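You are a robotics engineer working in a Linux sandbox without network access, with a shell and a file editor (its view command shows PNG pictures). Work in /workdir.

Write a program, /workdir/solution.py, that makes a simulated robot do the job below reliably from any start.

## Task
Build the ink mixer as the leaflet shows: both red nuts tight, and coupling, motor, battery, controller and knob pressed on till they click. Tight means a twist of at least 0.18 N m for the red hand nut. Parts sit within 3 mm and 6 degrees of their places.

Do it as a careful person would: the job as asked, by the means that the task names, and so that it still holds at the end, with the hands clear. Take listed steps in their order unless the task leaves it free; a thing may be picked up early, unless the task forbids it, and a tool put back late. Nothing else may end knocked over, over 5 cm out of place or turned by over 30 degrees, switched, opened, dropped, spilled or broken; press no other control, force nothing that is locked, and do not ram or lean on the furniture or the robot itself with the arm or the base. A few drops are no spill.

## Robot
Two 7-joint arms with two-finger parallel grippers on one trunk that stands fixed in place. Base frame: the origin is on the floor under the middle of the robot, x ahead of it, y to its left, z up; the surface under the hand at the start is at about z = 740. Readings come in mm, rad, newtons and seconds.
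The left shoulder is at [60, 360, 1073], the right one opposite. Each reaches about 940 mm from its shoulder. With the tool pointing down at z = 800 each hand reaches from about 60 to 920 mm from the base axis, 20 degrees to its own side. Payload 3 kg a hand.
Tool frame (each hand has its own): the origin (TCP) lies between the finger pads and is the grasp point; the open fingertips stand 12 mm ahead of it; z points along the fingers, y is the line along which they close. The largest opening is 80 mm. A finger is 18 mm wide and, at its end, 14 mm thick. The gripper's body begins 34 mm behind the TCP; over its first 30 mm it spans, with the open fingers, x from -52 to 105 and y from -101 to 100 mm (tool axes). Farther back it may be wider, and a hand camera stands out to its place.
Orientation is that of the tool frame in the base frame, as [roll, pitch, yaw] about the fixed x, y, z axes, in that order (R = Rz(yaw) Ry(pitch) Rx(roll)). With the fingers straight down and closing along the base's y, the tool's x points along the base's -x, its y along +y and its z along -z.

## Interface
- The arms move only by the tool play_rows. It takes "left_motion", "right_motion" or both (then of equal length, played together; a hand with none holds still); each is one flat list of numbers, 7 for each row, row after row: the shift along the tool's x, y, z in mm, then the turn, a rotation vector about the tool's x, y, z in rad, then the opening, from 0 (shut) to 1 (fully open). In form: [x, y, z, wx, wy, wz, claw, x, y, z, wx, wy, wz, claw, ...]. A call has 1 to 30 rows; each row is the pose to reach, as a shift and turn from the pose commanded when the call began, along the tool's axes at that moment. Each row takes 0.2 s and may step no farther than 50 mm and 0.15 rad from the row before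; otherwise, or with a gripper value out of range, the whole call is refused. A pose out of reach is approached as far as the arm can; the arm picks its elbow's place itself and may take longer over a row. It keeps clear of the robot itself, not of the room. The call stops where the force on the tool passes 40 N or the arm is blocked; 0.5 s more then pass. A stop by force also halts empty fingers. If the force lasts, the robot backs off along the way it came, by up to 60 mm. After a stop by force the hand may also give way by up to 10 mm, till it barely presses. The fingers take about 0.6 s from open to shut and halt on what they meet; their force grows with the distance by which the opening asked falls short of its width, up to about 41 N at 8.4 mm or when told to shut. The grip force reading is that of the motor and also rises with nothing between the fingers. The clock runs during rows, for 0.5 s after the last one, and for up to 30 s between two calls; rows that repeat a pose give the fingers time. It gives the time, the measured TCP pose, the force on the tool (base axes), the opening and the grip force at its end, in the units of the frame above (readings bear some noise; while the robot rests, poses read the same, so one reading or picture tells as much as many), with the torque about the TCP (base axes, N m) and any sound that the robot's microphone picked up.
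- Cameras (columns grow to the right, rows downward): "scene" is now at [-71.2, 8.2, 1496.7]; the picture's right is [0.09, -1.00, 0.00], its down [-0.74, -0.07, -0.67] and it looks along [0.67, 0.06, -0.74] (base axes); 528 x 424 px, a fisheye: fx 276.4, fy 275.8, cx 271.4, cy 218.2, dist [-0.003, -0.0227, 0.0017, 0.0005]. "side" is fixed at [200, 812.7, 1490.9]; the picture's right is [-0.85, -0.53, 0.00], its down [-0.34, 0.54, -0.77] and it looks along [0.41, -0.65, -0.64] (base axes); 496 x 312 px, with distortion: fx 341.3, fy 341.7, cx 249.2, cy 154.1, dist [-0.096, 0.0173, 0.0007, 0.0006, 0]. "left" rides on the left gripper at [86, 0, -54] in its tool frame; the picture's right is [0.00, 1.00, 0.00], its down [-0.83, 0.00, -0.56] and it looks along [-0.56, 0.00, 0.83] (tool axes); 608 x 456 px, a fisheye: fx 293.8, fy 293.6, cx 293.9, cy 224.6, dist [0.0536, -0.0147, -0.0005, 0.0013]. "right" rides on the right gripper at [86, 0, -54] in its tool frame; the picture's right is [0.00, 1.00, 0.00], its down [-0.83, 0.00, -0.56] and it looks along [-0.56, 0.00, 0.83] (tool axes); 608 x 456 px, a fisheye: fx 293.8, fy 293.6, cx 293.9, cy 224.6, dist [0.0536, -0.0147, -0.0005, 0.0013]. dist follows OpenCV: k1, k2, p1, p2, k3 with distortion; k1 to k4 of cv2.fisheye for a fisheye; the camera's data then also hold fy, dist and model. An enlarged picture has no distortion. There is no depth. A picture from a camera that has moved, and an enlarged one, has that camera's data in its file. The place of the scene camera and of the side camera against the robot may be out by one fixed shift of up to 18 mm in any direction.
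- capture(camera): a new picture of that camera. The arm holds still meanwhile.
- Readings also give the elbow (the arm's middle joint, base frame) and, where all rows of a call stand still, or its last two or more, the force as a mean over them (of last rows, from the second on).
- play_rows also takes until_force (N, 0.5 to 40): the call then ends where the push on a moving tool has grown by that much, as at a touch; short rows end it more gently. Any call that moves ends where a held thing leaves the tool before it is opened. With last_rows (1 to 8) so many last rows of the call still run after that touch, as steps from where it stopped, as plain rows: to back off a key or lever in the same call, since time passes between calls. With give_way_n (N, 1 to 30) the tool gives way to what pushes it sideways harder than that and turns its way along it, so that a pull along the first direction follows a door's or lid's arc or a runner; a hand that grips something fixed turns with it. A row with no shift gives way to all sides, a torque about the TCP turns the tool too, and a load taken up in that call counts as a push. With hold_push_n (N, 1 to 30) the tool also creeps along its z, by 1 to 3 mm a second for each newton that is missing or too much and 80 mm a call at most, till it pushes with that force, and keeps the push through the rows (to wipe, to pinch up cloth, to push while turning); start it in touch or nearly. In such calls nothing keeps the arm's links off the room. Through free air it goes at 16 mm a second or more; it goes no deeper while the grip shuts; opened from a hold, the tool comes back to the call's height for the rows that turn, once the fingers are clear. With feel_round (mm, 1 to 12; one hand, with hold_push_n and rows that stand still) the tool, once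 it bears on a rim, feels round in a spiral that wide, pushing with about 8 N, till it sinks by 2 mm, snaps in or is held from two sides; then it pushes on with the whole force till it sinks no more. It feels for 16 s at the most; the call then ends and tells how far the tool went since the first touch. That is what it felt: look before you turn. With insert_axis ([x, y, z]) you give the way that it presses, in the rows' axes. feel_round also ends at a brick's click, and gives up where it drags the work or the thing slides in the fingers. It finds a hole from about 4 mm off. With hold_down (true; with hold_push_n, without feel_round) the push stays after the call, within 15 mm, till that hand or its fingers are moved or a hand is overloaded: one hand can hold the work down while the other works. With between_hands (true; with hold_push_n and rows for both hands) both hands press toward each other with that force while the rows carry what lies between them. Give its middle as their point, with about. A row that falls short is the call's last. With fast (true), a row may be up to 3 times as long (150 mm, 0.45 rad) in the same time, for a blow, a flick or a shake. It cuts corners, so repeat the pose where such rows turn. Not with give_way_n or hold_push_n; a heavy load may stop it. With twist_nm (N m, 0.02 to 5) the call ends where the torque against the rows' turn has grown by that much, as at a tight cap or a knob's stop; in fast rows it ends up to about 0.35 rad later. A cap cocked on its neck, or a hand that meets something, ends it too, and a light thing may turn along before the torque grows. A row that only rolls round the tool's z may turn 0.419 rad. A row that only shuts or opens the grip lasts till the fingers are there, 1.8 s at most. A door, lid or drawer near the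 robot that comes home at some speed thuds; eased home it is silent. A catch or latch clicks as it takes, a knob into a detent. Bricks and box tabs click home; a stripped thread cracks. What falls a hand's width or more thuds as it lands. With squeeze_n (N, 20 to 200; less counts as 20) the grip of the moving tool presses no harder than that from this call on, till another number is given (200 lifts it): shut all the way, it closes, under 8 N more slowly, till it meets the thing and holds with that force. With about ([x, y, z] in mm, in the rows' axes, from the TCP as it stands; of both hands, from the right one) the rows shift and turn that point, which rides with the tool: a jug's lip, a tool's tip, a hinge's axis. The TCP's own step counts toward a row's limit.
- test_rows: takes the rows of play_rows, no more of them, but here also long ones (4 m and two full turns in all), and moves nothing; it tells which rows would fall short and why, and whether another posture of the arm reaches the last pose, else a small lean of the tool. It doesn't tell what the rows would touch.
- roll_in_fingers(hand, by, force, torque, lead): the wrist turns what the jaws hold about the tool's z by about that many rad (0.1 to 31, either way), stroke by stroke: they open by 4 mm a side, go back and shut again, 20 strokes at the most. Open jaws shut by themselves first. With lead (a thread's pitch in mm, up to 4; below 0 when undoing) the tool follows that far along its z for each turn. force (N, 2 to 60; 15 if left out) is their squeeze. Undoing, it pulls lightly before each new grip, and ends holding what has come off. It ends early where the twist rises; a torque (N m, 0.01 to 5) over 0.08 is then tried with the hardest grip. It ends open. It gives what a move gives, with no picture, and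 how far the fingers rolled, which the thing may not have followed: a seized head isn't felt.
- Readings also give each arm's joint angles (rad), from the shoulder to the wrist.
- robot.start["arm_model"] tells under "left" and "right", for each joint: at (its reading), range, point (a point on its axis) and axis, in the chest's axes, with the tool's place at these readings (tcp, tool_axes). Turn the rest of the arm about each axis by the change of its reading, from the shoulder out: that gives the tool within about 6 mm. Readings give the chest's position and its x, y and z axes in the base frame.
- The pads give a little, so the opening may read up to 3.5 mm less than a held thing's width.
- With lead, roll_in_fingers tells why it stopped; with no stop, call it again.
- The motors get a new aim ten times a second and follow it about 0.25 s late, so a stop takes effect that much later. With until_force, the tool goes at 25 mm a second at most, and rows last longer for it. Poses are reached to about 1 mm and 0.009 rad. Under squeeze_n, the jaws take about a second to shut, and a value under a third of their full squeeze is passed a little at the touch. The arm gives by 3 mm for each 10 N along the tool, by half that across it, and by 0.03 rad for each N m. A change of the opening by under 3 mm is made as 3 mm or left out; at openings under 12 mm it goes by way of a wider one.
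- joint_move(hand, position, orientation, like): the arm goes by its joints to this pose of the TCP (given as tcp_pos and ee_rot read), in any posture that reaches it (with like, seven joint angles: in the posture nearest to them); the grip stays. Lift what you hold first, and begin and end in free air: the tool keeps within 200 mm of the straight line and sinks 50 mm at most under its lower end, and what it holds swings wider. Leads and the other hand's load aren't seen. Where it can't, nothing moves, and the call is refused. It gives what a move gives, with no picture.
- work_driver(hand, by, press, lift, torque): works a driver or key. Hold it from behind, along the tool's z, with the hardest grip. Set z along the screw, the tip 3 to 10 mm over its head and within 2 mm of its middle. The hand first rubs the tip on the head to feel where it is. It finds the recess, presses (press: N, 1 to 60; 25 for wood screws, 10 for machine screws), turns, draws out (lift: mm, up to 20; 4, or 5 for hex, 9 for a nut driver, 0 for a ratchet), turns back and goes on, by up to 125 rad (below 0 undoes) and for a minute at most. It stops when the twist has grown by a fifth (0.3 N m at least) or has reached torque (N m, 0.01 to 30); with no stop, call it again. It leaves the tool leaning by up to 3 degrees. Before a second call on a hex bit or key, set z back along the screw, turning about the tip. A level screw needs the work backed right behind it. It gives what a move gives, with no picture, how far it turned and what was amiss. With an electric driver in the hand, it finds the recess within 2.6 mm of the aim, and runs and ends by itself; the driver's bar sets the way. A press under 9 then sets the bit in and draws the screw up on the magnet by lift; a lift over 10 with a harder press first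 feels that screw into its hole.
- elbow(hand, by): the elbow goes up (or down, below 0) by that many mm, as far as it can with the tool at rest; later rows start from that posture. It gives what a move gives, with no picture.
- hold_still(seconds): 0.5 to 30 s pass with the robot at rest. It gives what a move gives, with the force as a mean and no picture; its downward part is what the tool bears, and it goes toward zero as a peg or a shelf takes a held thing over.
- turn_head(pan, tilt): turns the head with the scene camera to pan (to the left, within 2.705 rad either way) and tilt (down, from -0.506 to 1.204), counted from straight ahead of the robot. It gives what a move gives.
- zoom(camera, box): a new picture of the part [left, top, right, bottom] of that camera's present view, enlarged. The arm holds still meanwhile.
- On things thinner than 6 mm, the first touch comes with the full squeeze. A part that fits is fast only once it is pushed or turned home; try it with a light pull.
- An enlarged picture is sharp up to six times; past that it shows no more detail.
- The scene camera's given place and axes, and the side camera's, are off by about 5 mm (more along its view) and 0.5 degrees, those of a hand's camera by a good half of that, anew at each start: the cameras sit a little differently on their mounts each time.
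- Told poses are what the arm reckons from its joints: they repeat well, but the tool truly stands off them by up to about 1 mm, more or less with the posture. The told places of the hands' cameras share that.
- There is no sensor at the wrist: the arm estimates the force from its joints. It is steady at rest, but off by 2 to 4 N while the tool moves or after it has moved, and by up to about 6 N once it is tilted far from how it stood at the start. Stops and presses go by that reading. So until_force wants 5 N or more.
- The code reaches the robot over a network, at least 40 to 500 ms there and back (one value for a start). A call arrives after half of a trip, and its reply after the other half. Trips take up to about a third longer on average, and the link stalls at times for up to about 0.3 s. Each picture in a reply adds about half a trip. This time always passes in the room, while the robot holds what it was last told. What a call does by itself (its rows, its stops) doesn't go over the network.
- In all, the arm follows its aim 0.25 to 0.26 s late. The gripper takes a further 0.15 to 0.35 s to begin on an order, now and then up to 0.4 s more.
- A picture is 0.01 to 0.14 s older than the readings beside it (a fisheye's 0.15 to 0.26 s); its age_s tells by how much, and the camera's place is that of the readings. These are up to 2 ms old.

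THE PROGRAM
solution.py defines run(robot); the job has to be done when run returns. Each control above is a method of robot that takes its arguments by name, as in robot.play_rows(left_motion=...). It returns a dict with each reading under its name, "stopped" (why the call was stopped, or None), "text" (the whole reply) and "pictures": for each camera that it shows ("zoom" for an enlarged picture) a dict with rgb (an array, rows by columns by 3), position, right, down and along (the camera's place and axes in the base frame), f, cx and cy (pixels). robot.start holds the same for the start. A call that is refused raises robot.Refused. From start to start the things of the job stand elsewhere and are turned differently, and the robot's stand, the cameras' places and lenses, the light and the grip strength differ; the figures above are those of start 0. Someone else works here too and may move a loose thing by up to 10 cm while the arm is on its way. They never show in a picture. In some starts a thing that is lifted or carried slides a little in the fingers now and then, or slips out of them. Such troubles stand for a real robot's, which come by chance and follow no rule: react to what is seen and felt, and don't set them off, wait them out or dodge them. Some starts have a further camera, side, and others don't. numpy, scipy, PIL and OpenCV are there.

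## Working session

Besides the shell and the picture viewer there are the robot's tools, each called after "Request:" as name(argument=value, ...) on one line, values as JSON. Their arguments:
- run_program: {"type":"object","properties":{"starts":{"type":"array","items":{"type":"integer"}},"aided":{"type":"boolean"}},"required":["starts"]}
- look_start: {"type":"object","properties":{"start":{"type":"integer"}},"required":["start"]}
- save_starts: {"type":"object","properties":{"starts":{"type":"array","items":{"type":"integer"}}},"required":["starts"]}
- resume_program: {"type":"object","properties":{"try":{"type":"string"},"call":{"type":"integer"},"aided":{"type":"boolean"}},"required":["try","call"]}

Start 0 reads:
time: 0.0
left_tcp_pos: [532.3, 223.4, 1145.9]
left_ee_rot: [3.141, 0.0, 3.141]
left_ft_force: [0.0, 0.0, 0.0]
left_moment: [0.0, 0.0, 0.0]
left_gripper_width: 80.1
left_gripper_force: 0.1
left_joint angles: [0.133, -0.216, 0.138, 2.114, 0.031, 1.241, 0.257]
left_elbow: [69.8, 346.9, 1399.1]
right_tcp_pos: [536.7, -170.5, 1088.7]
right_ee_rot: [-3.141, 0.0, 3.14]
right_ft_force: [0.0, 0.0, 0.0]
right_moment: [0.0, 0.0, 0.0]
right_gripper_width: 80.1
right_gripper_force: 0.1
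right_joint angles: [0.278, -0.117, 0.098, 2.157, 0.014, 1.1, 0.368]
right_elbow: [100.9, -339.8, 1396.1]
chest position: [0.1, -0.1, 1073.0]
chest axes: [[1.0, 0.0004, 0.0], [-0.0004, 1.0, 0.0], [0.0, 0.0, 1.0]]
head pan, tilt: [0.089, 0.84]
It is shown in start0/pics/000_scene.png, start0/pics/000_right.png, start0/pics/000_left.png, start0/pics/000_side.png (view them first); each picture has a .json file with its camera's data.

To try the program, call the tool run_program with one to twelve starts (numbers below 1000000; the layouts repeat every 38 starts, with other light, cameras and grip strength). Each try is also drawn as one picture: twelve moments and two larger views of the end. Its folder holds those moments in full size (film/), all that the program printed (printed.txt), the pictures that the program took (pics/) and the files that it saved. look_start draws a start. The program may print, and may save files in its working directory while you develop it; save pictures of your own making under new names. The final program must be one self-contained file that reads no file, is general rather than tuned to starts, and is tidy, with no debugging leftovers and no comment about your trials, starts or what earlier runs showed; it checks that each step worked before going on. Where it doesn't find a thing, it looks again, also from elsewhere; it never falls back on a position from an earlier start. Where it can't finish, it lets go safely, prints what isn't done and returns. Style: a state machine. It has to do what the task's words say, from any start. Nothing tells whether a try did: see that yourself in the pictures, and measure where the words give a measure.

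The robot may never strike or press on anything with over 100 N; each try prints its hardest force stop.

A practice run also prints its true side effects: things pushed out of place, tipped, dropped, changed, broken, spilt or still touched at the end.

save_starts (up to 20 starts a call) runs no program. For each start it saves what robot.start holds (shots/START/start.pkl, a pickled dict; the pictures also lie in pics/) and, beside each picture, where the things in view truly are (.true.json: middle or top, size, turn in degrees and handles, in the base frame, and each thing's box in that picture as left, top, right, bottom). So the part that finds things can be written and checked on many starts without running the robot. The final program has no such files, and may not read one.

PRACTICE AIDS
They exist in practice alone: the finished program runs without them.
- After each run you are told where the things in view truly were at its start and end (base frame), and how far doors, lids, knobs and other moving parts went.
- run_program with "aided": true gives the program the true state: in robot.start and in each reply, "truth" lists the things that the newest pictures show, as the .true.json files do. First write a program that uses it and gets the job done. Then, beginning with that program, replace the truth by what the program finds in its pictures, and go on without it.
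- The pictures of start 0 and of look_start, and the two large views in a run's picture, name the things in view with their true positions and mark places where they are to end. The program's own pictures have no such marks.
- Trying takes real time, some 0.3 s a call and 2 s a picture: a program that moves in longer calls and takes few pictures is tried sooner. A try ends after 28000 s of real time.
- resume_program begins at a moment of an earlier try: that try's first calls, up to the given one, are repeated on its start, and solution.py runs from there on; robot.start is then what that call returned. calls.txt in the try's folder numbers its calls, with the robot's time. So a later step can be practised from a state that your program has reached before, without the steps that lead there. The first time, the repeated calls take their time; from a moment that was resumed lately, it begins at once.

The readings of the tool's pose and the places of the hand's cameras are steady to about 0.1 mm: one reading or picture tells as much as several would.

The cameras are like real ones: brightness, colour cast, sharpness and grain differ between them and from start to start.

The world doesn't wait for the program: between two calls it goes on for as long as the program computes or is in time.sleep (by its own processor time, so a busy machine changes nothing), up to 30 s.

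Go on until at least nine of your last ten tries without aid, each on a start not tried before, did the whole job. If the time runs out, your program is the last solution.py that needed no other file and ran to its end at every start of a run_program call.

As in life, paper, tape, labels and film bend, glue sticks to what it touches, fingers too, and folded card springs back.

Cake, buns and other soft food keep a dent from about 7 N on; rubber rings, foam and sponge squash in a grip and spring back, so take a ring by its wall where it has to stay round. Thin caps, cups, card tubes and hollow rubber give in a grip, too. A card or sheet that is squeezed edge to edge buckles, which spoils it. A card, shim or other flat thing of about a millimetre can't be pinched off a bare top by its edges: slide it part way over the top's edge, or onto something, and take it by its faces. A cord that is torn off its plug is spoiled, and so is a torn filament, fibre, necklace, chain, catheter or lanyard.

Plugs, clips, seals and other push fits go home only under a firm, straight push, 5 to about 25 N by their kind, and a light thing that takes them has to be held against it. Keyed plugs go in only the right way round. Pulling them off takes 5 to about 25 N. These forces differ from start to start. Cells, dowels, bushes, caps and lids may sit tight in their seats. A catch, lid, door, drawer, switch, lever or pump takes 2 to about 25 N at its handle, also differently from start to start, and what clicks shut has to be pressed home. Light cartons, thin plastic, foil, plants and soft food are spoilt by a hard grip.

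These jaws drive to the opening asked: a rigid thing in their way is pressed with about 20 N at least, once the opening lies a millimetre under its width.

```bash
cd /workdir; ls -laR . | head -50; nproc; free -g; python3 -c "import cv2,scipy,numpy;print(cv2.__version__,scipy.__version__,numpy.__version__)"; for f in start0/pics/*.json; do echo $f; cat $f; echo; done
```

```text
.:
total 16
drwxr-xr-x  4 agent agent 4096 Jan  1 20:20 .
drwxr-xr-x 22 root  root  4096 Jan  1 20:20 ..
drwxr-xr-x  2 agent agent 4096 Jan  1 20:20 pics
drwxr-xr-x  3 agent agent 4096 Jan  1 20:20 start0

./pics:
total 8
drwxr-xr-x 2 agent agent 4096 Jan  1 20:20 .
drwxr-xr-x 4 agent agent 4096 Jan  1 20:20 ..

./start0:
total 12
drwxr-xr-x 3 agent agent 4096 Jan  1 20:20 .
drwxr-xr-x 4 agent agent 4096 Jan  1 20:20 ..
drwxr-xr-x 2 agent agent 4096 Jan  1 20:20 pics

./start0/pics:
total 1324
drwxr-xr-x 2 agent agent   4096 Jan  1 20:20 .
drwxr-xr-x 3 agent agent   4096 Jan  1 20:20 ..
-rw-r--r-- 1 agent agent    270 Jan  1  1970 000_left.json
-rw-r--r-- 1 agent agent 371960 Jan  1  1970 000_left.png
-rw-r--r-- 1 agent agent    269 Jan  1  1970 000_right.json
-rw-r--r-- 1 agent agent 354938 Jan  1  1970 000_right.png
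-rw-r--r-- 1 agent agent    269 Jan  1  1970 000_scene.json
-rw-r--r-- 1 agent agent 334193 Jan  1  1970 000_scene.png
-rw-r--r-- 1 agent agent    274 Jan  1  1970 000_side.json
-rw-r--r-- 1 agent agent 262611 Jan  1  1970 000_side.png
2
               total        used        free      shared  buff/cache   available
Mem:               3           0           3           0           0           3
Swap:              0           0           0
4.12.0 1.16.1 2.3.5
start0/pics/000_left.json
{"position": [444.8, 223.0, 1200.3], "right": [-0.0007, 1.0, 0.0006], "down": [0.8273, 0.0003, 0.5619], "along": [0.5619, 0.0009, -0.8273], "f": 293.8, "cx": 293.9, "cy": 224.6, "fy": 293.6, "dist": [0.0536, -0.0147, -0.0005, 0.0013], "model": "fisheye", "age_s": 0.228}
start0/pics/000_right.json
{"position": [450.3, -170.5, 1142.6], "right": [0.001, 1.0, 0.001], "down": [0.8277, -0.0015, 0.5612], "along": [0.5612, 0.0003, -0.8277], "f": 293.8, "cx": 293.9, "cy": 224.6, "fy": 293.6, "dist": [0.0536, -0.0147, -0.0005, 0.0013], "model": "fisheye", "age_s": 0.201}
start0/pics/000_scene.json
{"position": [-71.2, 8.2, 1496.7], "right": [0.0893, -0.996, 0.0], "down": [-0.7409, -0.0665, -0.6683], "along": [0.6656, 0.0597, -0.7439], "f": 276.4, "cx": 271.4, "cy": 218.2, "fy": 275.8, "dist": [-0.003, -0.0227, 0.0017, 0.0005], "model": "fisheye", "age_s": 0.204}
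start0/pics/000_side.json
{"position": [200.0, 812.7, 1490.9], "right": [-0.8452, -0.5345, 0.0], "down": [-0.3419, 0.5406, -0.7687], "along": [0.4108, -0.6497, -0.6397], "f": 341.3, "cx": 249.2, "cy": 154.1, "fy": 341.7, "dist": [-0.096, 0.0173, 0.0007, 0.0006, 0], "model": "radial", "age_s": 0.024}
```

View /workdir/start0/pics/000_scene.png

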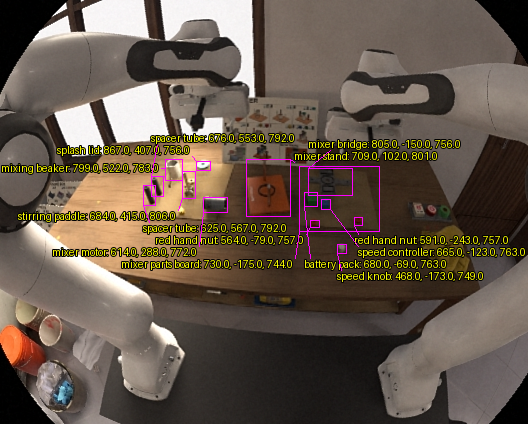

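View /workdir/start0/pics/000_right.png

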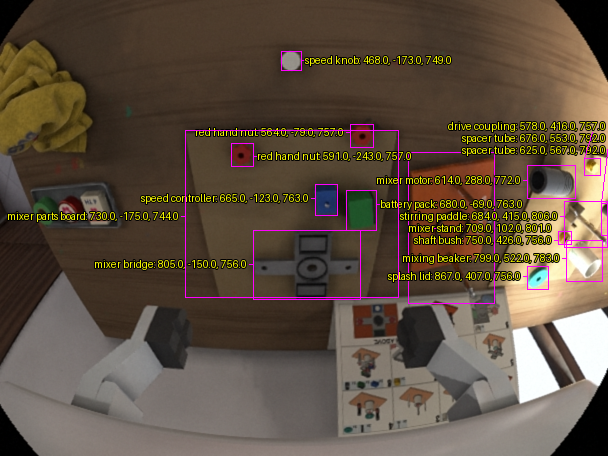

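View /workdir/start0/pics/000_left.png

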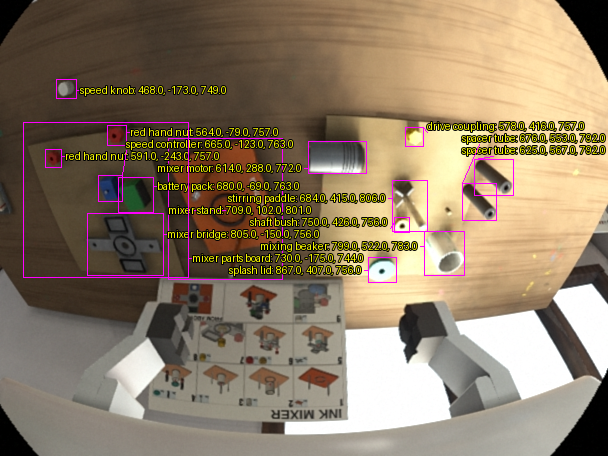

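View /workdir/start0/pics/000_side.png

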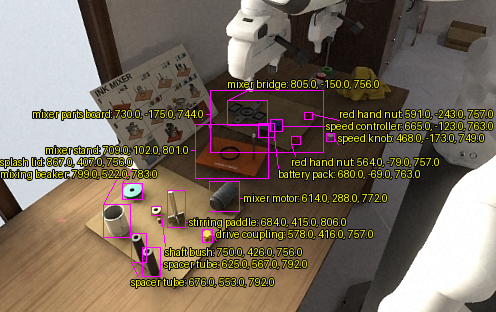

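Request:
save_starts(starts=[0,1,2,3,4,5,6,7,8,9,10,11,12,13,14,15,16,17,18,19])

```text
shots/0: start.pkl, pics/000_scene.true.json, pics/000_right.true.json, pics/000_left.true.json, pics/000_side.true.json
shots/1: start.pkl, pics/000_scene.true.json, pics/000_right.true.json, pics/000_left.true.json, pics/000_side.true.json
shots/2: start.pkl, pics/000_scene.true.json, pics/000_right.true.json, pics/000_left.true.json, pics/000_side.true.json
shots/3: start.pkl, pics/000_scene.true.json, pics/000_right.true.json, pics/000_left.true.json, pics/000_side.true.json
shots/4: start.pkl, pics/000_scene.true.json, pics/000_right.true.json, pics/000_left.true.json, pics/000_side.true.json
shots/5: start.pkl, pics/000_scene.true.json, pics/000_right.true.json, pics/000_left.true.json, pics/000_side.true.json
shots/6: start.pkl, pics/000_scene.true.json, pics/000_right.true.json, pics/000_left.true.json, pics/000_side.true.json
shots/7: start.pkl, pics/000_scene.true.json, pics/000_right.true.json, pics/000_left.true.json, pics/000_side.true.json
shots/8: start.pkl, pics/000_scene.true.json, pics/000_right.true.json, pics/000_left.true.json, pics/000_side.true.json
shots/9: start.pkl, pics/000_scene.true.json, pics/000_right.true.json, pics/000_left.true.json, pics/000_side.true.json
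shots/10: start.pkl, pics/000_scene.true.json, pics/000_right.true.json, pics/000_left.true.json, pics/000_side.true.json
shots/11: start.pkl, pics/000_scene.true.json, pics/000_right.true.json, pics/000_left.true.json, pics/000_side.true.json
shots/12: start.pkl, pics/000_scene.true.json, pics/000_right.true.json, pics/000_left.true.json, pics/000_side.true.json
shots/13: start.pkl, pics/000_scene.true.json, pics/000_right.true.json, pics/000_left.true.json, pics/000_side.true.json
shots/14: start.pkl, pics/000_scene.true.json, pics/000_right.true.json, pics/000_left.true.json, pics/000_side.true.json
shots/15: start.pkl, pics/000_scene.true.json, pics/000_right.true.json, pics/000_left.true.json, pics/000_side.true.json
shots/16: start.pkl, pics/000_scene.true.json, pics/000_right.true.json, pics/000_left.true.json, pics/000_side.true.json
shots/17: start.pkl, pics/000_scene.true.json, pics/000_right.true.json, pics/000_left.true.json, pics/000_side.true.json
shots/18: start.pkl, pics/000_scene.true.json, pics/000_right.true.json, pics/000_left.true.json, pics/000_side.true.json
shots/19: start.pkl, pics/000_scene.true.json, pics/000_right.true.json, pics/000_left.true.json, pics/000_side.true.json
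```

```bash
cd /workdir; ls -R shots | head -40; cat shots/0/pics/*scene*.true.json
```

```text
shots:
0
1
10
11
12
13
14
15
16
17
18
19
2
3
4
5
6
7
8
9

shots/0:
pics
start.pkl

shots/0/pics:
000_left.json
000_left.png
000_left.true.json
000_right.json
000_right.png
000_right.true.json
000_scene.json
000_scene.png
000_scene.true.json
000_side.json
000_side.png
000_side.true.json

{"time_s": 0.0, "things": [{"name": "mixer stand", "centre": [709.0, 102.0, 801.0], "size": [210.0, 150.0, 123.0], "yaw": -167.0, "tilt": 0, "foot_top_z": [740.0, 863.0], "box": [246, 159, 290, 216]}, {"name": "mixing beaker", "centre": [799.0, 522.0, 783.0], "size": [56.0, 56.0, 70.0], "yaw": 94.0, "tilt": 0, "foot_top_z": [748.0, 818.0], "box": [165, 159, 182, 180]}, {"name": "stirring paddle", "centre": [684.0, 415.0, 806.0], "size": [46.0, 46.0, 116.0], "yaw": -123.0, "tilt": 0, "foot_top_z": [748.0, 864.0], "box": [182, 171, 195, 198]}, {"name": "splash lid", "centre": [867.0, 407.0, 756.0], "size": [58.0, 58.0, 16.0], "yaw": 59.0, "tilt": 0, "foot_top_z": [748.0, 764.0], "box": [196, 161, 210, 170]}, {"name": "spacer tube", "centre": [625.0, 567.0, 792.0], "size": [24.0, 24.0, 88.0], "yaw": -34.0, "tilt": 0, "foot_top_z": [748.0, 836.0], "box": [143, 185, 155, 205]}, {"name": "spacer tube", "centre": [676.0, 553.0, 792.0], "size": [24.0, 24.0, 88.0], "yaw": -61.0, "tilt": 0, "foot_top_z": [748.0, 836.0], "box": [151, 176, 163, 196]}, {"name": "mixer bridge", "centre": [805.0, -150.0, 756.0], "size": [186.0, 152.0, 17.0], "yaw": -90.0, "tilt": 0, "foot_top_z": [748.0, 765.0], "box": [308, 168, 352, 195]}, {"name": "shaft bush", "centre": [750.0, 426.0, 756.0], "size": [28.0, 28.0, 17.0], "yaw": 81.0, "tilt": 0, "foot_top_z": [748.0, 765.0]}, {"name": "red hand nut", "centre": [564.0, -79.0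, 757.0], "size": [28.0, 28.0, 18.0], "yaw": 150.0, "tilt": 0, "foot_top_z": [748.0, 766.0], "box": [310, 220, 319, 227]}, {"name": "red hand nut", "centre": [591.0, -243.0, 757.0], "size": [28.0, 28.0, 18.0], "yaw": 105.0, "tilt": 0, "foot_top_z": [748.0, 766.0], "box": [354, 217, 362, 225]}, {"name": "drive coupling", "centre": [578.0, 416.0, 757.0], "size": [24.0, 24.0, 19.0], "yaw": 74.0, "tilt": 0, "foot_top_z": [748.0, 767.0]}, {"name": "mixer motor", "centre": [614.0, 288.0, 772.0], "size": [48.0, 48.0, 84.0], "yaw": 84.0, "tilt": 90, "foot_top_z": [748.0, 796.0], "box": [203, 197, 227, 212]}, {"name": "battery pack", "centre": [680.0, -69.0, 763.0], "size": [50.0, 30.0, 40.0], "yaw": -170.0, "tilt": 90, "foot_top_z": [748.0, 778.0], "box": [304, 192, 317, 206]}, {"name": "speed controller", "centre": [665.0, -123.0, 763.0], "size": [40.0, 30.0, 31.0], "yaw": -176.0, "tilt": 0, "foot_top_z": [748.0, 779.0], "box": [321, 199, 330, 209]}, {"name": "speed knob", "centre": [468.0, -173.0, 749.0], "size": [24.0, 24.0, 18.0], "yaw": 24.0, "tilt": 0, "foot_top_z": [740.0, 758.0], "box": [337, 244, 346, 253]}, {"name": "mixer parts board", "centre": [730.0, -175.0, 744.0], "size": [300.0, 340.0, 8.0], "yaw": -90.0, "tilt": 0, "foot_top_z": [740.0, 748.0], "box": [299, 166, 379, 231]}]}
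```

Request:
save_starts(starts=[20,21,22,23,24,25,26,27,28,29,30,31,32,33,34,35,36,37])

```text
shots/20: start.pkl, pics/000_scene.true.json, pics/000_right.true.json, pics/000_left.true.json, pics/000_side.true.json
shots/21: start.pkl, pics/000_scene.true.json, pics/000_right.true.json, pics/000_left.true.json, pics/000_side.true.json
shots/22: start.pkl, pics/000_scene.true.json, pics/000_right.true.json, pics/000_left.true.json, pics/000_side.true.json
shots/23: start.pkl, pics/000_scene.true.json, pics/000_right.true.json, pics/000_left.true.json, pics/000_side.true.json
shots/24: start.pkl, pics/000_scene.true.json, pics/000_right.true.json, pics/000_left.true.json, pics/000_side.true.json
shots/25: start.pkl, pics/000_scene.true.json, pics/000_right.true.json, pics/000_left.true.json, pics/000_side.true.json
shots/26: start.pkl, pics/000_scene.true.json, pics/000_right.true.json, pics/000_left.true.json, pics/000_side.true.json
shots/27: start.pkl, pics/000_scene.true.json, pics/000_right.true.json, pics/000_left.true.json, pics/000_side.true.json
shots/28: start.pkl, pics/000_scene.true.json, pics/000_right.true.json, pics/000_left.true.json, pics/000_side.true.json
shots/29: start.pkl, pics/000_scene.true.json, pics/000_right.true.json, pics/000_left.true.json, pics/000_side.true.json
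shots/30: start.pkl, pics/000_scene.true.json, pics/000_right.true.json, pics/000_left.true.json, pics/000_side.true.json
shots/31: start.pkl, pics/000_scene.true.json, pics/000_right.true.json, pics/000_left.true.json, pics/000_side.true.json
shots/32: start.pkl, pics/000_scene.true.json, pics/000_right.true.json, pics/000_left.true.json, pics/000_side.true.json
shots/33: start.pkl, pics/000_scene.true.json, pics/000_right.true.json, pics/000_left.true.json, pics/000_side.true.json
shots/34: start.pkl, pics/000_scene.true.json, pics/000_right.true.json, pics/000_left.true.json, pics/000_side.true.json
shots/35: start.pkl, pics/000_scene.true.json, pics/000_right.true.json, pics/000_left.true.json, pics/000_side.true.json
shots/36: start.pkl, pics/000_scene.true.json, pics/000_right.true.json, pics/000_left.true.json, pics/000_side.true.json
shots/37: start.pkl, pics/000_scene.true.json, pics/000_right.true.json, pics/000_left.true.json, pics/000_side.true.json
```

```bash
cd /workdir; python3 - <<'E'
import pickle,json,glob
s=pickle.load(open('shots/0/start.pkl','rb'))
for k,v in s.items():
    if k=='pictures':
        for c,p in v.items(): print(c,{a:(b if a!='rgb' else b.shape) for a,b in p.items()})
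    else: print(k,repr(v))
E
```

```text
stopped None
text 'time: 0.0\nleft_tcp_pos: [532.3, 223.4, 1145.9]\nleft_ee_rot: [3.141, 0.0, 3.141]\nleft_ft_force: [0.0, 0.0, 0.0]\nleft_moment: [0.0, 0.0, 0.0]\nleft_gripper_width: 80.1\nleft_gripper_force: 0.1\nleft_joint angles: [0.133, -0.216, 0.138, 2.114, 0.031, 1.241, 0.257]\nleft_elbow: [69.8, 346.9, 1399.1]\nright_tcp_pos: [536.7, -170.5, 1088.7]\nright_ee_rot: [-3.141, 0.0, 3.14]\nright_ft_force: [0.0, 0.0, 0.0]\nright_moment: [0.0, 0.0, 0.0]\nright_gripper_width: 80.1\nright_gripper_force: 0.1\nright_joint angles: [0.278, -0.117, 0.098, 2.157, 0.014, 1.1, 0.368]\nright_elbow: [100.9, -339.8, 1396.1]\nchest position: [0.1, -0.1, 1073.0]\nchest axes: [[1.0, 0.0004, 0.0], [-0.0004, 1.0, 0.0], [0.0, 0.0, 1.0]]\nhead pan, tilt: [0.089, 0.84]'
time 0.0
left_tcp_pos [532.3, 223.4, 1145.9]
left_ee_rot [3.141, 0.0, 3.141]
left_ft_force [0.0, 0.0, 0.0]
left_moment [0.0, 0.0, 0.0]
left_gripper_width 80.1
left_gripper_force 0.1
left_joint angles [0.133, -0.216, 0.138, 2.114, 0.031, 1.241, 0.257]
left_elbow [69.8, 346.9, 1399.1]
right_tcp_pos [536.7, -170.5, 1088.7]
right_ee_rot [-3.141, 0.0, 3.14]
right_ft_force [0.0, 0.0, 0.0]
right_moment [0.0, 0.0, 0.0]
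right_gripper_width 80.1
right_gripper_force 0.1
right_joint angles [0.278, -0.117, 0.098, 2.157, 0.014, 1.1, 0.368]
right_elbow [100.9, -339.8, 1396.1]
chest position [0.1, -0.1, 1073.0]
chest axes [[1.0, 0.0004, 0.0], [-0.0004, 1.0, 0.0], [0.0, 0.0, 1.0]]
head pan, tilt [0.089, 0.84]
scene {'position': array([ -71.2,    8.2, 1496.7]), 'right': array([ 0.0893, -0.996 ,  0.    ]), 'down': array([-0.7409, -0.0665, -0.6683]), 'along': array([ 0.6656,  0.0597, -0.7439]), 'f': 276.4, 'cx': 271.4, 'cy': 218.2, 'fy': 275.8, 'dist': array([-0.003 , -0.0227,  0.0017,  0.0005]), 'model': 'fisheye', 'age_s': 0.204, 'rgb': (424, 528, 3)}
right {'position': array([ 450.3, -170.5, 1142.6]), 'right': array([0.001, 1.   , 0.001]), 'down': array([ 0.8277, -0.0015,  0.5612]), 'along': array([ 5.612e-01,  3.000e-04, -8.277e-01]), 'f': 293.8, 'cx': 293.9, 'cy': 224.6, 'fy': 293.6, 'dist': array([ 0.0536, -0.0147, -0.0005,  0.0013]), 'model': 'fisheye', 'age_s': 0.201, 'rgb': (456, 608, 3)}
left {'position': array([ 444.8,  223. , 1200.3]), 'right': array([-7.e-04,  1.e+00,  6.e-04]), 'down': array([8.273e-01, 3.000e-04, 5.619e-01]), 'along': array([ 0.5619,  0.0009, -0.8273]), 'f': 293.8, 'cx': 293.9, 'cy': 224.6, 'fy': 293.6, 'dist': array([ 0.0536, -0.0147, -0.0005,  0.0013]), 'model': 'fisheye', 'age_s': 0.228, 'rgb': (456, 608, 3)}
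side {'position': array([ 200. ,  812.7, 1490.9]), 'right': array([-0.8452, -0.5345,  0.    ]), 'down': array([-0.3419,  0.5406, -0.7687]), 'along': array([ 0.4108, -0.6497, -0.6397]), 'f': 341.3, 'cx': 249.2, 'cy': 154.1, 'fy': 341.7, 'dist': array([-0.096 ,  0.0173,  0.0007,  0.0006,  0.    ]), 'model': 'radial', 'age_s': 0.024, 'rgb': (312, 496, 3)}
arm_model {'left': {'at': [0.1323, -0.2159, 0.13771, 2.11429, 0.03072, 1.24128, 0.25709], 'range': [[-2.86234, 2.86234], [-1.72788, 1.72788], [-2.86234, 2.86234], [0.10472, 3.03687], [-2.86234, 2.86234], [-0.57596, 3.12414], [-3.64774, 2.07694]], 'point': [[60.0, 360.0, 0.0], [60.0, 360.0, 0.0], [-7.1, 368.9, 308.7], [70.6, 347.2, 326.2], [447.1, 245.6, 279.9], [447.1, 245.6, 279.9], [532.2, 223.3, 172.9]], 'axis': [[0.0, 0.0, -1.0], [0.1319, 0.9913, 0.0], [0.2123, -0.0283, -0.9768], [0.2636, 0.9642, 0.0294], [-0.9152, 0.2403, 0.3236], [0.2541, 0.9672, 0.0003], [0.0, -0.0003, 1.0]], 'slides': [False, False, False, False, False, False, False], 'tcp': [532.3, 223.3, 72.9], 'tool_axes': [[-1.0, -0.0001, 0.0], [-0.0001, 1.0, 0.0003], [0.0, 0.0003, -1.0]]}, 'right': {'at': [0.27751, -0.11624, 0.09704, 2.15775, 0.01361, 1.10008, 0.36896], 'range': [[-2.86234, 2.86234], [-1.72788, 1.72788], [-2.86234, 2.86234], [0.10472, 3.03687], [-2.86234, 2.86234], [-0.57596, 3.12414], [-3.64774, 2.07694]], 'point': [[60.0, -360.0, 0.0], [60.0, -360.0, 0.0], [24.8, -370.0, 313.9], [101.0, -340.0, 323.4], [454.8, -202.4, 222.6], [454.8, -202.4, 222.6], [536.8, -170.7, 115.5]], 'axis': [[0.0, 0.0, 1.0], [-0.274, 0.9617, 0.0], [-0.1115, -0.0318, 0.9933], [-0.3652, 0.9309, -0.0112], [0.8313, 0.3207, -0.454], [-0.3595, 0.9331, 0.0008], [-0.0009, 0.0006, -1.0]], 'slides': [False, False, False, False, False, False, False], 'tcp': [536.7, -170.7, 15.5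], 'tool_axes': [[-1.0, 0.0013, 0.0009], [0.0013, 1.0, 0.0006], [-0.0009, 0.0006, -1.0]]}}
```

```bash
cd /workdir; python3 - <<'E'
import pickle,json,glob
import numpy as np
from PIL import Image
for s in range(38):
    T={}
    for f in glob.glob(f'shots/{s}/pics/*.true.json'):
        for t in json.load(open(f))['things']:
            T[(t['name'],tuple(t['centre']))]=t
    st=pickle.load(open(f'shots/{s}/start.pkl','rb'))
    print('==',s,st['left_tcp_pos'],st['right_tcp_pos'],st['chest position'],st['head pan, tilt'],list(st['pictures']))
    print('   '+'; '.join(f"{k[0].split()[-1]} {int(k[1][0])},{int(k[1][1])},{int(k[1][2])} y{int(t['yaw'])} t{t['tilt']}" for k,t in sorted(T.items())))
ims=[Image.open(f'shots/{s}/pics/000_scene.png') for s in range(12)]
W=Image.new('RGB',(528*4,424*3))
for i,im in enumerate(ims): W.paste(im,((i%4)*528,(i//4)*424))
W.save('/tmp/m.png')
E
```

```text
== 0 [532.3, 223.4, 1145.9] [536.7, -170.5, 1088.7] [0.1, -0.1, 1073.0] [0.089, 0.84] ['scene', 'right', 'left', 'side']
   pack 680,-69,763 y-170 t90; coupling 578,416,757 y74 t0; bridge 805,-150,756 y-90 t0; motor 614,288,772 y84 t90; board 730,-175,744 y-90 t0; stand 709,102,801 y-167 t0; beaker 799,522,783 y94 t0; nut 564,-79,757 y150 t0; nut 591,-243,757 y105 t0; bush 750,426,756 y81 t0; tube 625,567,792 y-34 t0; tube 676,553,792 y-61 t0; controller 665,-123,763 y-176 t0; knob 468,-173,749 y24 t0; lid 867,407,756 y59 t0; paddle 684,415,806 y-123 t0
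== 1 [611.9, 260.4, 1126.2] [526.3, -260.5, 1048.8] [0.1, -0.1, 1073.1] [-0.182, 0.73] ['scene', 'right', 'left', 'side']
   pack 681,-281,763 y2 t90; coupling 485,422,749 y133 t0; bridge 798,-77,756 y85 t0; motor 577,281,764 y-10 t90; board 729,-133,744 y-90 t0; stand 726,158,801 y92 t0; beaker 830,550,783 y-90 t0; nut 562,-141,757 y149 t0; nut 569,70,749 y-83 t0; bush 657,576,756 y-52 t0; tube 731,599,792 y96 t0; tube 737,440,792 y-176 t0; controller 674,-37,763 y-74 t0; knob 665,-190,757 y-147 t0; lid 730,349,756 y26 t0; paddle 732,521,806 y-47 t0
== 2 [622.7, 253.3, 1047.6] [511.8, -316.4, 1134.9] [0.1, 0.2, 1072.9] [-0.241, 0.527] ['scene', 'right', 'left', 'side']
   pack 714,-332,761 y-90 t90; coupling 494,434,749 y60 t0; bridge 805,-150,756 y-90 t0; motor 516,293,763 y-97 t90; board 730,415,752 y-90 t0; stand 731,96,801 y166 t0; beaker 822,521,783 y83 t0; nut 593,-373,749 y-21 t0; nut 598,-91,757 y85 t0; bush 651,580,748 y100 t0; tube 631,488,792 y-49 t0; tube 753,533,792 y-70 t0; controller 693,-176,763 y90 t0; knob 621,-151,757 y-73 t0; lid 710,369,756 y26 t0; paddle 809,425,806 y31 t0
== 3 [570.6, 293.1, 1069.7] [662.2, -213.5, 1125.8] [0.1, 0.1, 1072.8] [0.208, 0.628] ['scene', 'right', 'left', 'side']
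   pack 704,-238,760 y-79 t92; coupling 405,506,749 y146 t0; bridge 755,-50,756 y-90 t0; motor 427,457,764 y145 t90; board 680,-75,744 y-90 t0; stand 631,218,801 y-113 t0; beaker 767,688,779 y-163 t11; nut 470,57,749 y146 t0; nut 511,-199,757 y127 t0; bush 718,552,756 y10 t0; tube 650,524,792 y163 t0; tube 692,685,784 y-83 t0; controller 640,49,763 y-112 t0; knob 588,-158,757 y-73 t0; lid 732,407,756 y-135 t0; paddle 789,525,806 y138 t0
== 4 [581.8, 338.2, 1059.7] [572.0, -230.7, 1089.4] [0.0, 0.0, 1072.9] [0.264, 0.637] ['scene', 'right', 'left', 'side']
   pack 732,-213,763 y35 t90; coupling 497,643,749 y-102 t0; bridge 747,-60,756 y-91 t0; motor 461,447,764 y23 t90; board 680,515,752 y-90 t0; stand 718,182,801 y175 t0; beaker 790,691,779 y-149 t10; nut 479,-179,749 y142 t0; nut 558,128,749 y-130 t0; bush 585,683,748 y-97 t0; tube 630,614,792 y-55 t0; tube 701,492,792 y89 t0; controller 584,-4,763 y26 t0; knob 463,-65,749 y-11 t180; lid 761,373,756 y-17 t0; paddle 760,585,806 y126 t0
== 5 [523.1, 139.6, 1096.4] [546.1, -232.6, 1114.1] [0.1, 0.1, 1072.8] [0.108, 0.84] ['scene', 'right', 'left', 'side']
   pack 683,-352,763 y-64 t90; coupling 550,407,754 y33 t25; bridge 795,-196,756 y-89 t0; motor 532,290,769 y178 t97; board 720,-222,744 y-89 t0; stand 688,47,801 y-16 t0; beaker 794,497,783 y140 t0; nut 551,-191,757 y168 t0; nut 561,-121,757 y60 t0; bush 637,416,756 y-126 t0; tube 642,565,752 y0 t90; tube 763,408,792 y-79 t0; controller 674,-161,763 y17 t0; knob 625,-337,757 y-145 t0; lid 783,233,756 y-119 t0; paddle 809,321,806 y-44 t0
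== 6 [630.1, 154.5, 1095.1] [442.5, -314.3, 1104.3] [-0.0, 0.0, 1073.0] [-0.005, 0.724] ['scene', 'right', 'left', 'side']
   pack 724,-452,763 y-129 t90; coupling 545,387,749 y60 t0; bridge 790,-283,756 y-86 t0; motor 571,170,772 y175 t90; board 730,265,752 y-90 t0; stand 743,-20,801 y-23 t0; beaker 830,350,783 y-90 t0; nut 556,-244,757 y171 t0; nut 648,-325,757 y-6 t0; bush 667,354,756 y-5 t0; tube 633,273,792 y123 t0; tube 760,331,792 y89 t0; controller 639,-191,763 y119 t0; knob 583,-328,757 y-146 t0; lid 798,458,748 y-24 t0; paddle 808,259,806 y35 t0
== 7 [648.0, 201.6, 1069.5] [579.3, -275.7, 1123.2] [0.1, 0.1, 1072.9] [0.058, 0.836] ['scene', 'right', 'left', 'side']
   pack 655,-110,763 y109 t90; coupling 571,475,757 y-13 t0; bridge 798,-195,756 y93 t0; motor 584,310,772 y9 t90; board 730,365,752 y-90 t0; stand 678,64,801 y76 t0; beaker 830,450,783 y-90 t0; nut 550,-101,750 y158 t6; nut 618,-231,757 y-109 t0; bush 627,528,748 y179 t0; tube 681,414,792 y140 t0; tube 727,339,792 y-143 t0; controller 762,-350,763 y52 t0; knob 577,-360,757 y78 t0; lid 806,269,756 y-46 t0; paddle 758,478,806 y122 t0
== 8 [452.6, 253.9, 1144.1] [535.7, -178.1, 1052.9] [0.0, 0.1, 1072.8] [0.15, 0.855] ['scene', 'right', 'left', 'side']
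   pack 680,-123,763 y-71 t90; coupling 607,556,757 y81 t0; bridge 805,-50,756 y-90 t0; motor 561,466,772 y-60 t90; board 730,-75,744 y-90 t0; stand 745,223,801 y99 t0; beaker 772,637,783 y103 t0; nut 489,-95,749 y-7 t0; nut 605,35,757 y-90 t0; bush 624,662,756 y28 t0; tube 659,503,792 y-43 t0; tube 707,582,792 y6 t0; controller 714,-201,763 y-12 t0; knob 587,-202,757 y-142 t0; lid 707,429,756 y-45 t0; paddle 820,512,806 y-90 t0
== 9 [669.9, 189.6, 1076.4] [461.3, -277.0, 1123.8] [0.1, -0.0, 1073.0] [-0.044, 0.885] ['scene', 'right', 'left', 'side']
   pack 665,-129,763 y-131 t90; coupling 620,513,757 y43 t0; bridge 832,-240,756 y173 t0; motor 510,198,764 y57 t90; board 730,365,752 y-90 t0; stand 766,74,801 y-79 t0; beaker 819,490,783 y38 t0; nut 559,-235,757 y179 t0; nut 610,-27,749 y29 t0; bush 756,354,756 y103 t0; tube 625,332,792 y-177 t0; tube 698,443,792 y-123 t0; controller 755,-366,763 y-106 t0; knob 516,-270,749 y169 t0; lid 766,271,756 y-135 t0; paddle 831,396,806 y151 t0
== 10 [592.4, 159.9, 1044.4] [597.4, -219.5, 1117.4] [0.0, 0.2, 1072.9] [0.084, 0.815] ['scene', 'right', 'left', 'side']
   pack 763,-316,763 y-62 t90; coupling 590,465,757 y51 t0; bridge 797,-180,756 y-90 t0; motor 606,352,772 y-29 t90; board 722,-204,744 y-90 t0; stand 720,130,801 y172 t0; beaker 837,588,779 y133 t11; nut 560,-84,757 y-157 t0; nut 570,-250,757 y-98 t0; bush 749,530,756 y-45 t0; tube 668,486,792 y-89 t0; tube 691,560,792 y5 t0; controller 684,-61,763 y44 t0; knob 627,-324,757 y18 t0; lid 733,286,756 y-14 t0; paddle 801,448,806 y-46 t0
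== 11 [664.9, 187.5, 1043.1] [520.1, -211.9, 1105.2] [0.1, 0.0, 1072.8] [0.016, 0.803] ['scene', 'right', 'left', 'side']
   pack 587,-104,763 y58 t90; coupling 556,449,757 y-177 t0; bridge 755,-200,756 y-90 t0; motor 522,275,772 y-25 t90; board 680,365,752 y-90 t0; stand 698,73,801 y-148 t0; beaker 641,541,779 y-51 t10; nut 499,-37,749 y79 t0; nut 517,-403,754 y5 t90; bush 573,513,756 y7 t0; tube 611,387,792 y-180 t0; tube 714,435,792 y-9 t0; controller 634,-229,763 y-40 t0; knob 608,-341,757 y127 t0; lid 656,317,756 y44 t0; paddle 748,339,806 y-179 t0
== 12 [568.3, 204.4, 1143.3] [566.3, -362.6, 1052.2] [0.2, -0.0, 1073.2] [0.129, 0.737] ['scene', 'right', 'left', 'side']
   pack 716,-332,763 y23 t90; coupling 499,436,754 y62 t24; bridge 755,-200,756 y-90 t0; motor 525,240,772 y-120 t90; board 680,-225,744 y-90 t0; stand 627,37,801 y10 t0; beaker 570,387,783 y-45 t0; nut 535,-94,757 y-56 t0; nut 629,-430,749 y88 t0; bush 677,371,756 y-11 t0; tube 616,507,792 y90 t0; tube 718,492,792 y-22 t0; controller 550,-158,763 y89 t0; knob 554,-370,757 y-91 t0; lid 827,559,748 y45 t0; paddle 755,324,806 y19 t0
== 13 [605.3, 163.5, 1135.7] [624.2, -310.8, 1042.9] [-0.0, -0.1, 1073.1] [0.127, 0.894] ['scene', 'right', 'left', 'side']
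   pack 672,-313,763 y70 t90; coupling 519,577,749 y-177 t0; bridge 828,-204,756 y92 t0; motor 589,290,772 y-44 t90; board 680,-175,744 y-90 t0; stand 649,89,801 y177 t0; beaker 581,444,783 y179 t0; nut 457,-160,749 y64 t0; nut 528,-26,757 y134 t0; bush 598,511,756 y-116 t0; tube 739,541,792 y174 t0; tube 788,556,792 y172 t0; controller 621,-69,763 y65 t0; knob 432,-228,749 y-43 t0; lid 796,337,756 y-95 t0; paddle 610,686,757 y98 t101
== 14 [504.1, 152.2, 1130.2] [533.4, -348.4, 1072.1] [-0.2, 0.0, 1073.0] [0.079, 0.702] ['scene', 'right', 'left', 'side']Traceback (most recent call last):
  File "<stdin>", line 11, in <module>
  File "<stdin>", line 11, in <genexpr>
KeyError: 'yaw'
```

View /tmp/m.png

```text
The path /tmp/m.png does not exist. Please provide a valid path.
```

```bash
cd /workdir; python3 - <<'E'
import pickle,json,glob
import numpy as np
from PIL import Image
for s in range(13,38):
    T={}
    for f in glob.glob(f'shots/{s}/pics/*.true.json'):
        for t in json.load(open(f))['things']:
            T[(t['name'],tuple(t['centre']))]=t
    st=pickle.load(open(f'shots/{s}/start.pkl','rb'))
    print('==',s,len(st['pictures']),'; '.join(f"{k[0].split()[-1]} {int(k[1][0])},{int(k[1][1])},{int(k[1][2])} y{t.get('yaw')}"+(f" T{t.get('tilt')}" if t.get('tilt')!=0 else '') for k,t in sorted(T.items())).replace('.0',''))
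ims=[Image.open(f'shots/{s}/pics/000_scene.png') for s in range(12)]
W=Image.new('RGB',(528*4,424*3))
for i,im in enumerate(ims): W.paste(im,((i%4)*528,(i//4)*424))
W.save('/tmp/m.png')
E
```

```text
== 13 4 pack 672,-313,763 y70 T90; coupling 519,577,749 y-177; bridge 828,-204,756 y92; motor 589,290,772 y-44 T90; board 680,-175,744 y-90; stand 649,89,801 y177; beaker 581,444,783 y179; nut 457,-160,749 y64; nut 528,-26,757 y134; bush 598,511,756 y-116; tube 739,541,792 y174; tube 788,556,792 y172; controller 621,-69,763 y65; knob 432,-228,749 y-43; lid 796,337,756 y-95; paddle 610,686,757 y98 T101
== 14 4 pack 774,-341,763 y18 T90; coupling 662,539,752 y173 T90; bridge 849,-207,756 y-92; motor 708,291,772 y-134 T90; stand 710,79,801 y-94; beaker 863,424,783 y0; nut 621,-329,757 y-109; nut 649,-147,757 y-117; bush 670,455,756 y-90; tube 750,360,792 y118; tube 765,408,792 y168; controller 716,-107,763 y13; knob 673,-281,757 y81; lid 909,347,756 y-1; paddle 778,634,757 y-3 T101; t-shirt 525,-633,772 yNone TNone
== 15 4 pack 744,-268,763 y65 T90; coupling 578,550,757 y-104; bridge 805,-100,756 y-90; motor 645,324,772 y13 T90; board 730,-125,744 y-90; stand 720,163,801 y79; beaker 797,570,783 y-33; nut 577,-48,757 y106; nut 609,-176,757 y34; bush 646,554,756 y145; tube 719,607,792 y-168; tube 838,443,792 y-141; controller 632,-17,763 y100; knob 615,-254,757 y72; lid 749,368,756 y-162; paddle 665,728,757 y-91 T101
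== 16 4 pack 710,-434,761 y-179 T70; coupling 501,401,754 y130 T29; bridge 755,-250,756 y-90; motor 529,265,772 y55 T90; board 680,315,752 y-90; stand 720,9,801 y-14; beaker 579,490,779 y175 T10; nut 486,-123,754 y-99 T90; nut 571,-330,757 y82; bush 656,430,756 y-118; tube 705,461,792 y103; tube 717,385,792 y-66; controller 603,-165,763 y-81; knob 468,-352,749 y43; lid 806,402,756 y-166; paddle 758,324,806 y69
== 17 4 pack 690,-325,768 y-90; coupling 523,397,749 y94; bridge 817,-253,756 y-97; motor 512,220,764 y103 T90; board 730,365,752 y-90; stand 682,60,801 y-8; beaker 685,539,779 y-156 T10; nut 496,-95,749 y64; nut 648,-193,757 y120; bush 663,428,756 y39; tube 694,334,792 y-93; tube 754,397,792 y109; controller 547,-154,760 y91 T22; knob 495,-188,749 y37; lid 843,252,756 y-4; paddle 824,385,806 y52
== 18 4 pack 839,-345,763 y62 T90; coupling 673,541,752 y-175 T90; bridge 855,-200,756 y-90; motor 556,194,764 y-161 T90; board 780,365,752 y-90; stand 806,74,801 y-78; beaker 808,508,783 y-115; nut 587,-91,749 y49; nut 661,-335,757 y3; bush 683,417,756 y-141; tube 719,336,792 y-34; tube 816,364,792 y-171; controller 733,-203,763 y85; knob 529,-192,749 y-158; lid 846,256,756 y161; paddle 878,363,806 y39
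== 19 4 pack 688,-298,763 y99 T90; coupling 619,341,757 y-22; bridge 805,-200,756 y-90; motor 522,193,764 y-20 T90; board 730,-225,744 y-90; stand 714,61,801 y-97; beaker 828,532,780 y-168 T13; nut 500,-109,749 y146; nut 667,-419,749 y-152; bush 646,476,756 y116; tube 699,419,792 y-67; tube 764,444,792 y105; controller 694,-220,763 y117; knob 465,-178,749 y-43; lid 801,223,756 y-92; paddle 821,382,806 y-48
== 20 4 pack 698,-282,762 y122 T84; coupling 570,462,757 y-23; bridge 793,-92,756 y-87; motor 553,286,768 y173 T84; board 722,450,752 y-91; stand 752,152,801 y1; beaker 830,568,783 y-18; nut 553,-33,757 y29; nut 596,-249,757 y148; bush 637,555,756 y-33; tube 641,450,792 y64; tube 770,474,792 y-139; controller 672,32,762 y-40 T19; knob 552,-117,757 y-110; lid 742,360,756 y-122; paddle 730,587,806 y174
== 21 4 pack 695,-273,763 y69 T90; coupling 552,448,757 y29; bridge 752,-101,756 y96; motor 416,294,764 y12 T90; board 680,-175,744 y-90; stand 616,117,801 y174; beaker 744,583,780 y52 T12; nut 468,-83,749 y155; nut 602,-203,757 y118; bush 717,445,756 y55; tube 615,452,792 y-1; tube 640,508,792 y169; controller 601,-73,763 y-117; knob 522,-188,757 y42; lid 701,342,756 y-168; paddle 538,654,753 y19 T98
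== 22 4 pack 690,-275,768 y-90; coupling 580,521,757 y0; bridge 817,-203,756 y95; motor 453,298,764 y26 T90; board 730,-175,744 y-90; stand 803,130,801 y83; beaker 783,545,783 y-176; nut 533,-64,754 y-98 T90; nut 653,-212,757 y89; bush 772,429,756 y123; tube 622,464,792 y159; tube 676,617,752 y6 T90; controller 613,-111,763 y-34; knob 416,-146,749 y30; lid 840,316,756 y60; paddle 839,463,806 y-127
== 23 4 pack 690,-225,768 y-90; coupling 465,482,749 y-63; bridge 805,-100,756 y-90; motor 580,365,772 y-34 T90; board 730,-125,744 y-90; stand 741,165,801 y83; beaker 639,635,780 y-64 T11; nut 607,-152,757 y-9; nut 617,-36,757 y-133; bush 747,522,756 y20; tube 690,544,792 y113; tube 720,640,784 y-130; controller 683,-135,763 y96; knob 556,-299,752 y4 T90; lid 719,333,756 y-7; paddle 789,452,806 y11
== 24 4 pack 679,-356,763 y-145 T90; coupling 474,357,749 y-101; bridge 755,-200,756 y-90; motor 570,224,772 y78 T90; board 680,365,752 y-90; stand 644,64,801 y-175; beaker 675,355,783 y-1; nut 432,-240,749 y-35; nut 459,-120,749 y-119; bush 694,433,756 y53; tube 719,497,792 y51; tube 759,368,792 y50; controller 625,-155,763 y-90; knob 542,-365,757 y-169; lid 726,271,756 y-167; paddle 567,609,753 y-153 T98
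== 25 4 pack 796,-275,761 y-43 T100; coupling 614,566,757 y130; bridge 850,-91,756 y-91; motor 673,345,772 y87 T90; stand 774,141,801 y178; beaker 757,637,779 y127 T11; nut 643,28,757 y59; nut 681,-123,757 y124; bush 883,593,756 y52; tube 747,455,792 y85; tube 833,545,792 y-148; controller 737,-128,763 y-63; knob 630,-273,753 y64 T26; lid 856,340,756 y-128; paddle 747,531,806 y108; t-shirt 525,-533,772 yNone TNone
== 26 4 pack 778,-271,763 y32 T90; coupling 564,509,749 y-72 T180; bridge 842,-56,756 y-77; motor 642,414,772 y145 T90; board 780,-125,744 y-90; stand 797,180,801 y-82; beaker 854,527,783 y84; nut 495,-186,749 y126; nut 626,49,754 y2 T90; bush 792,613,756 y129; tube 710,663,752 y-178 T90; tube 740,461,792 y-87; controller 708,-31,763 y-84; knob 558,-78,749 y-47; lid 807,399,756 y81; paddle 880,445,806 y-90
== 27 4 pack 691,-415,763 y104 T90; coupling 578,377,757 y-13; bridge 799,-273,756 y-92; motor 610,187,772 y-19 T90; board 723,-295,744 y-92; stand 743,10,801 y-97; beaker 828,447,783 y171; nut 481,-250,749 y114; nut 590,-83,749 y127; bush 630,371,756 y-127; tube 704,505,784 y-97; tube 759,484,784 y-48; controller 590,-223,763 y-17; knob 620,-291,757 y-66; lid 746,179,756 y-5; paddle 644,273,806 y-59
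== 28 4 pack 685,-200,763 y145 T90; coupling 505,552,749 y148 T180; bridge 805,-50,756 y-90; motor 599,408,772 y34 T90; board 730,-75,744 y-90; stand 776,220,801 y-96; beaker 726,477,783 y-43; nut 510,-114,749 y27; nut 526,86,749 y-125; bush 721,563,756 y97; tube 744,687,784 y-117; tube 826,471,792 y60; controller 665,43,763 y22; knob 491,-48,749 y22; lid 841,386,756 y-171; paddle 810,557,806 y-61
== 29 4 pack 749,-289,760 y-173 T76; coupling 495,452,749 y-15; bridge 805,-100,756 y-90; motor 508,294,764 y-175 T90; board 730,-125,744 y-90; stand 748,171,801 y159; beaker 830,550,783 y-90; nut 411,-78,749 y134; nut 569,43,754 y180 T90; bush 746,612,756 y72; tube 670,563,792 y-160; tube 687,465,792 y-61; controller 681,-116,763 y133; knob 571,-268,757 y31; lid 779,361,756 y132; paddle 795,453,806 y113
== 30 4 pack 706,-257,763 y112 T90; coupling 521,614,757 y51; bridge 755,-100,756 y-90; motor 541,410,772 y110 T90; board 680,-125,744 y-90; stand 738,163,801 y-101; beaker 743,515,783 y-76; nut 438,-214,749 y-82; nut 476,6,749 y-81; bush 597,588,756 y-55; tube 641,489,792 y82; tube 656,544,792 y-33; controller 596,-54,763 y54; knob 626,-143,757 y23; lid 747,340,756 y-142; paddle 780,445,806 y-90
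== 31 4 pack 781,-361,763 y-174 T90; coupling 614,406,757 y156; bridge 871,-233,756 y177; motor 588,259,772 y37 T90; board 730,365,752 y-90; stand 723,49,801 y0; beaker 785,542,779 y49 T10; nut 479,-190,749 y108; nut 508,-55,749 y-146; bush 693,407,756 y-172; tube 669,536,784 y-173; tube 747,430,792 y115; controller 677,-105,763 y40; knob 619,-238,757 y60; lid 717,235,756 y-106; paddle 803,344,806 y127
== 32 4 pack 594,29,763 y30 T90; coupling 499,464,753 y-158 T24; bridge 746,-90,756 y-89; motor 546,330,772 y-83 T90; board 672,-116,744 y-89; stand 679,187,801 y-95; beaker 780,550,783 y-90; nut 407,-133,749 y-46; nut 508,-11,757 y-162; bush 721,438,756 y-50; tube 619,593,792 y21; tube 727,609,792 y-23; controller 688,-232,763 y-20; knob 468,-154,749 y110; lid 795,409,756 y-103; paddle 635,470,806 y155
== 33 4 pack 686,-288,761 y-126 T84; coupling 530,626,753 y-42 T25; bridge 739,-78,756 y92; motor 596,351,772 y8 T90; board 680,-125,744 y-90; stand 714,178,801 y-81; beaker 636,512,783 y-37; nut 452,-16,749 y79; nut 512,-200,757 y154; bush 607,638,748 y-85; tube 659,674,752 y-1 T90; tube 709,532,792 y136; controller 582,-56,763 y-75; knob 580,-222,757 y139; lid 675,385,756 y-90; paddle 761,426,806 y-53
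== 34 4 pack 734,-374,763 y-96 T90; coupling 641,505,757 y44; bridge 883,-246,756 y-177; motor 629,305,772 y-168 T90; board 780,365,752 y-90; stand 798,73,801 y116; beaker 833,536,780 y149 T11; nut 646,-30,749 y-126; nut 698,-216,757 y60; bush 717,415,756 y175; tube 694,577,752 y1 T90; tube 720,370,792 y112; controller 702,-142,763 y-157; knob 543,-284,749 y-88; lid 937,461,756 y-9; paddle 844,366,806 y102
== 35 4 pack 716,-283,761 y-168 T74; coupling 533,624,754 y55 T28; bridge 755,-100,756 y-90; motor 465,320,764 y-146 T90; board 680,-125,744 y-90; stand 611,164,801 y107; beaker 605,485,783 y-21; nut 462,-146,749 y34; nut 520,-1,757 y-124; bush 716,434,756 y-119; tube 759,504,792 y26; tube 761,600,792 y47; controller 609,3,763 y-39; knob 566,-227,757 y-89; lid 831,570,756 y149; paddle 780,445,806 y-90
== 36 4 pack 642,-272,763 y-107 T90; coupling 518,445,757 y5; bridge 755,-100,756 y-90; motor 421,304,764 y21 T90; board 680,-125,744 y-90; stand 684,157,801 y-11; beaker 704,533,783 y179; nut 443,-82,749 y-177; nut 480,64,749 y-143; bush 621,508,756 y-124; tube 680,590,792 y134; tube 731,640,784 y105; controller 718,-288,760 y-92 T16; knob 587,-265,757 y-77; lid 681,413,756 y-92; paddle 780,445,806 y-90
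== 37 4 pack 652,-440,760 y64 T95; coupling 519,416,757 y-76; bridge 755,-250,756 y-90; motor 471,142,764 y166 T90; board 680,-275,744 y-90; stand 709,12,801 y-90; beaker 570,304,783 y175; nut 522,-93,749 y98; nut 613,-271,757 y51; bush 783,465,752 y-64 T57; tube 586,435,792 y-83; tube 613,361,792 y128; controller 622,-134,763 y60; knob 512,-416,757 y-4; lid 682,203,756 y153; paddle 769,312,806 y-7
```

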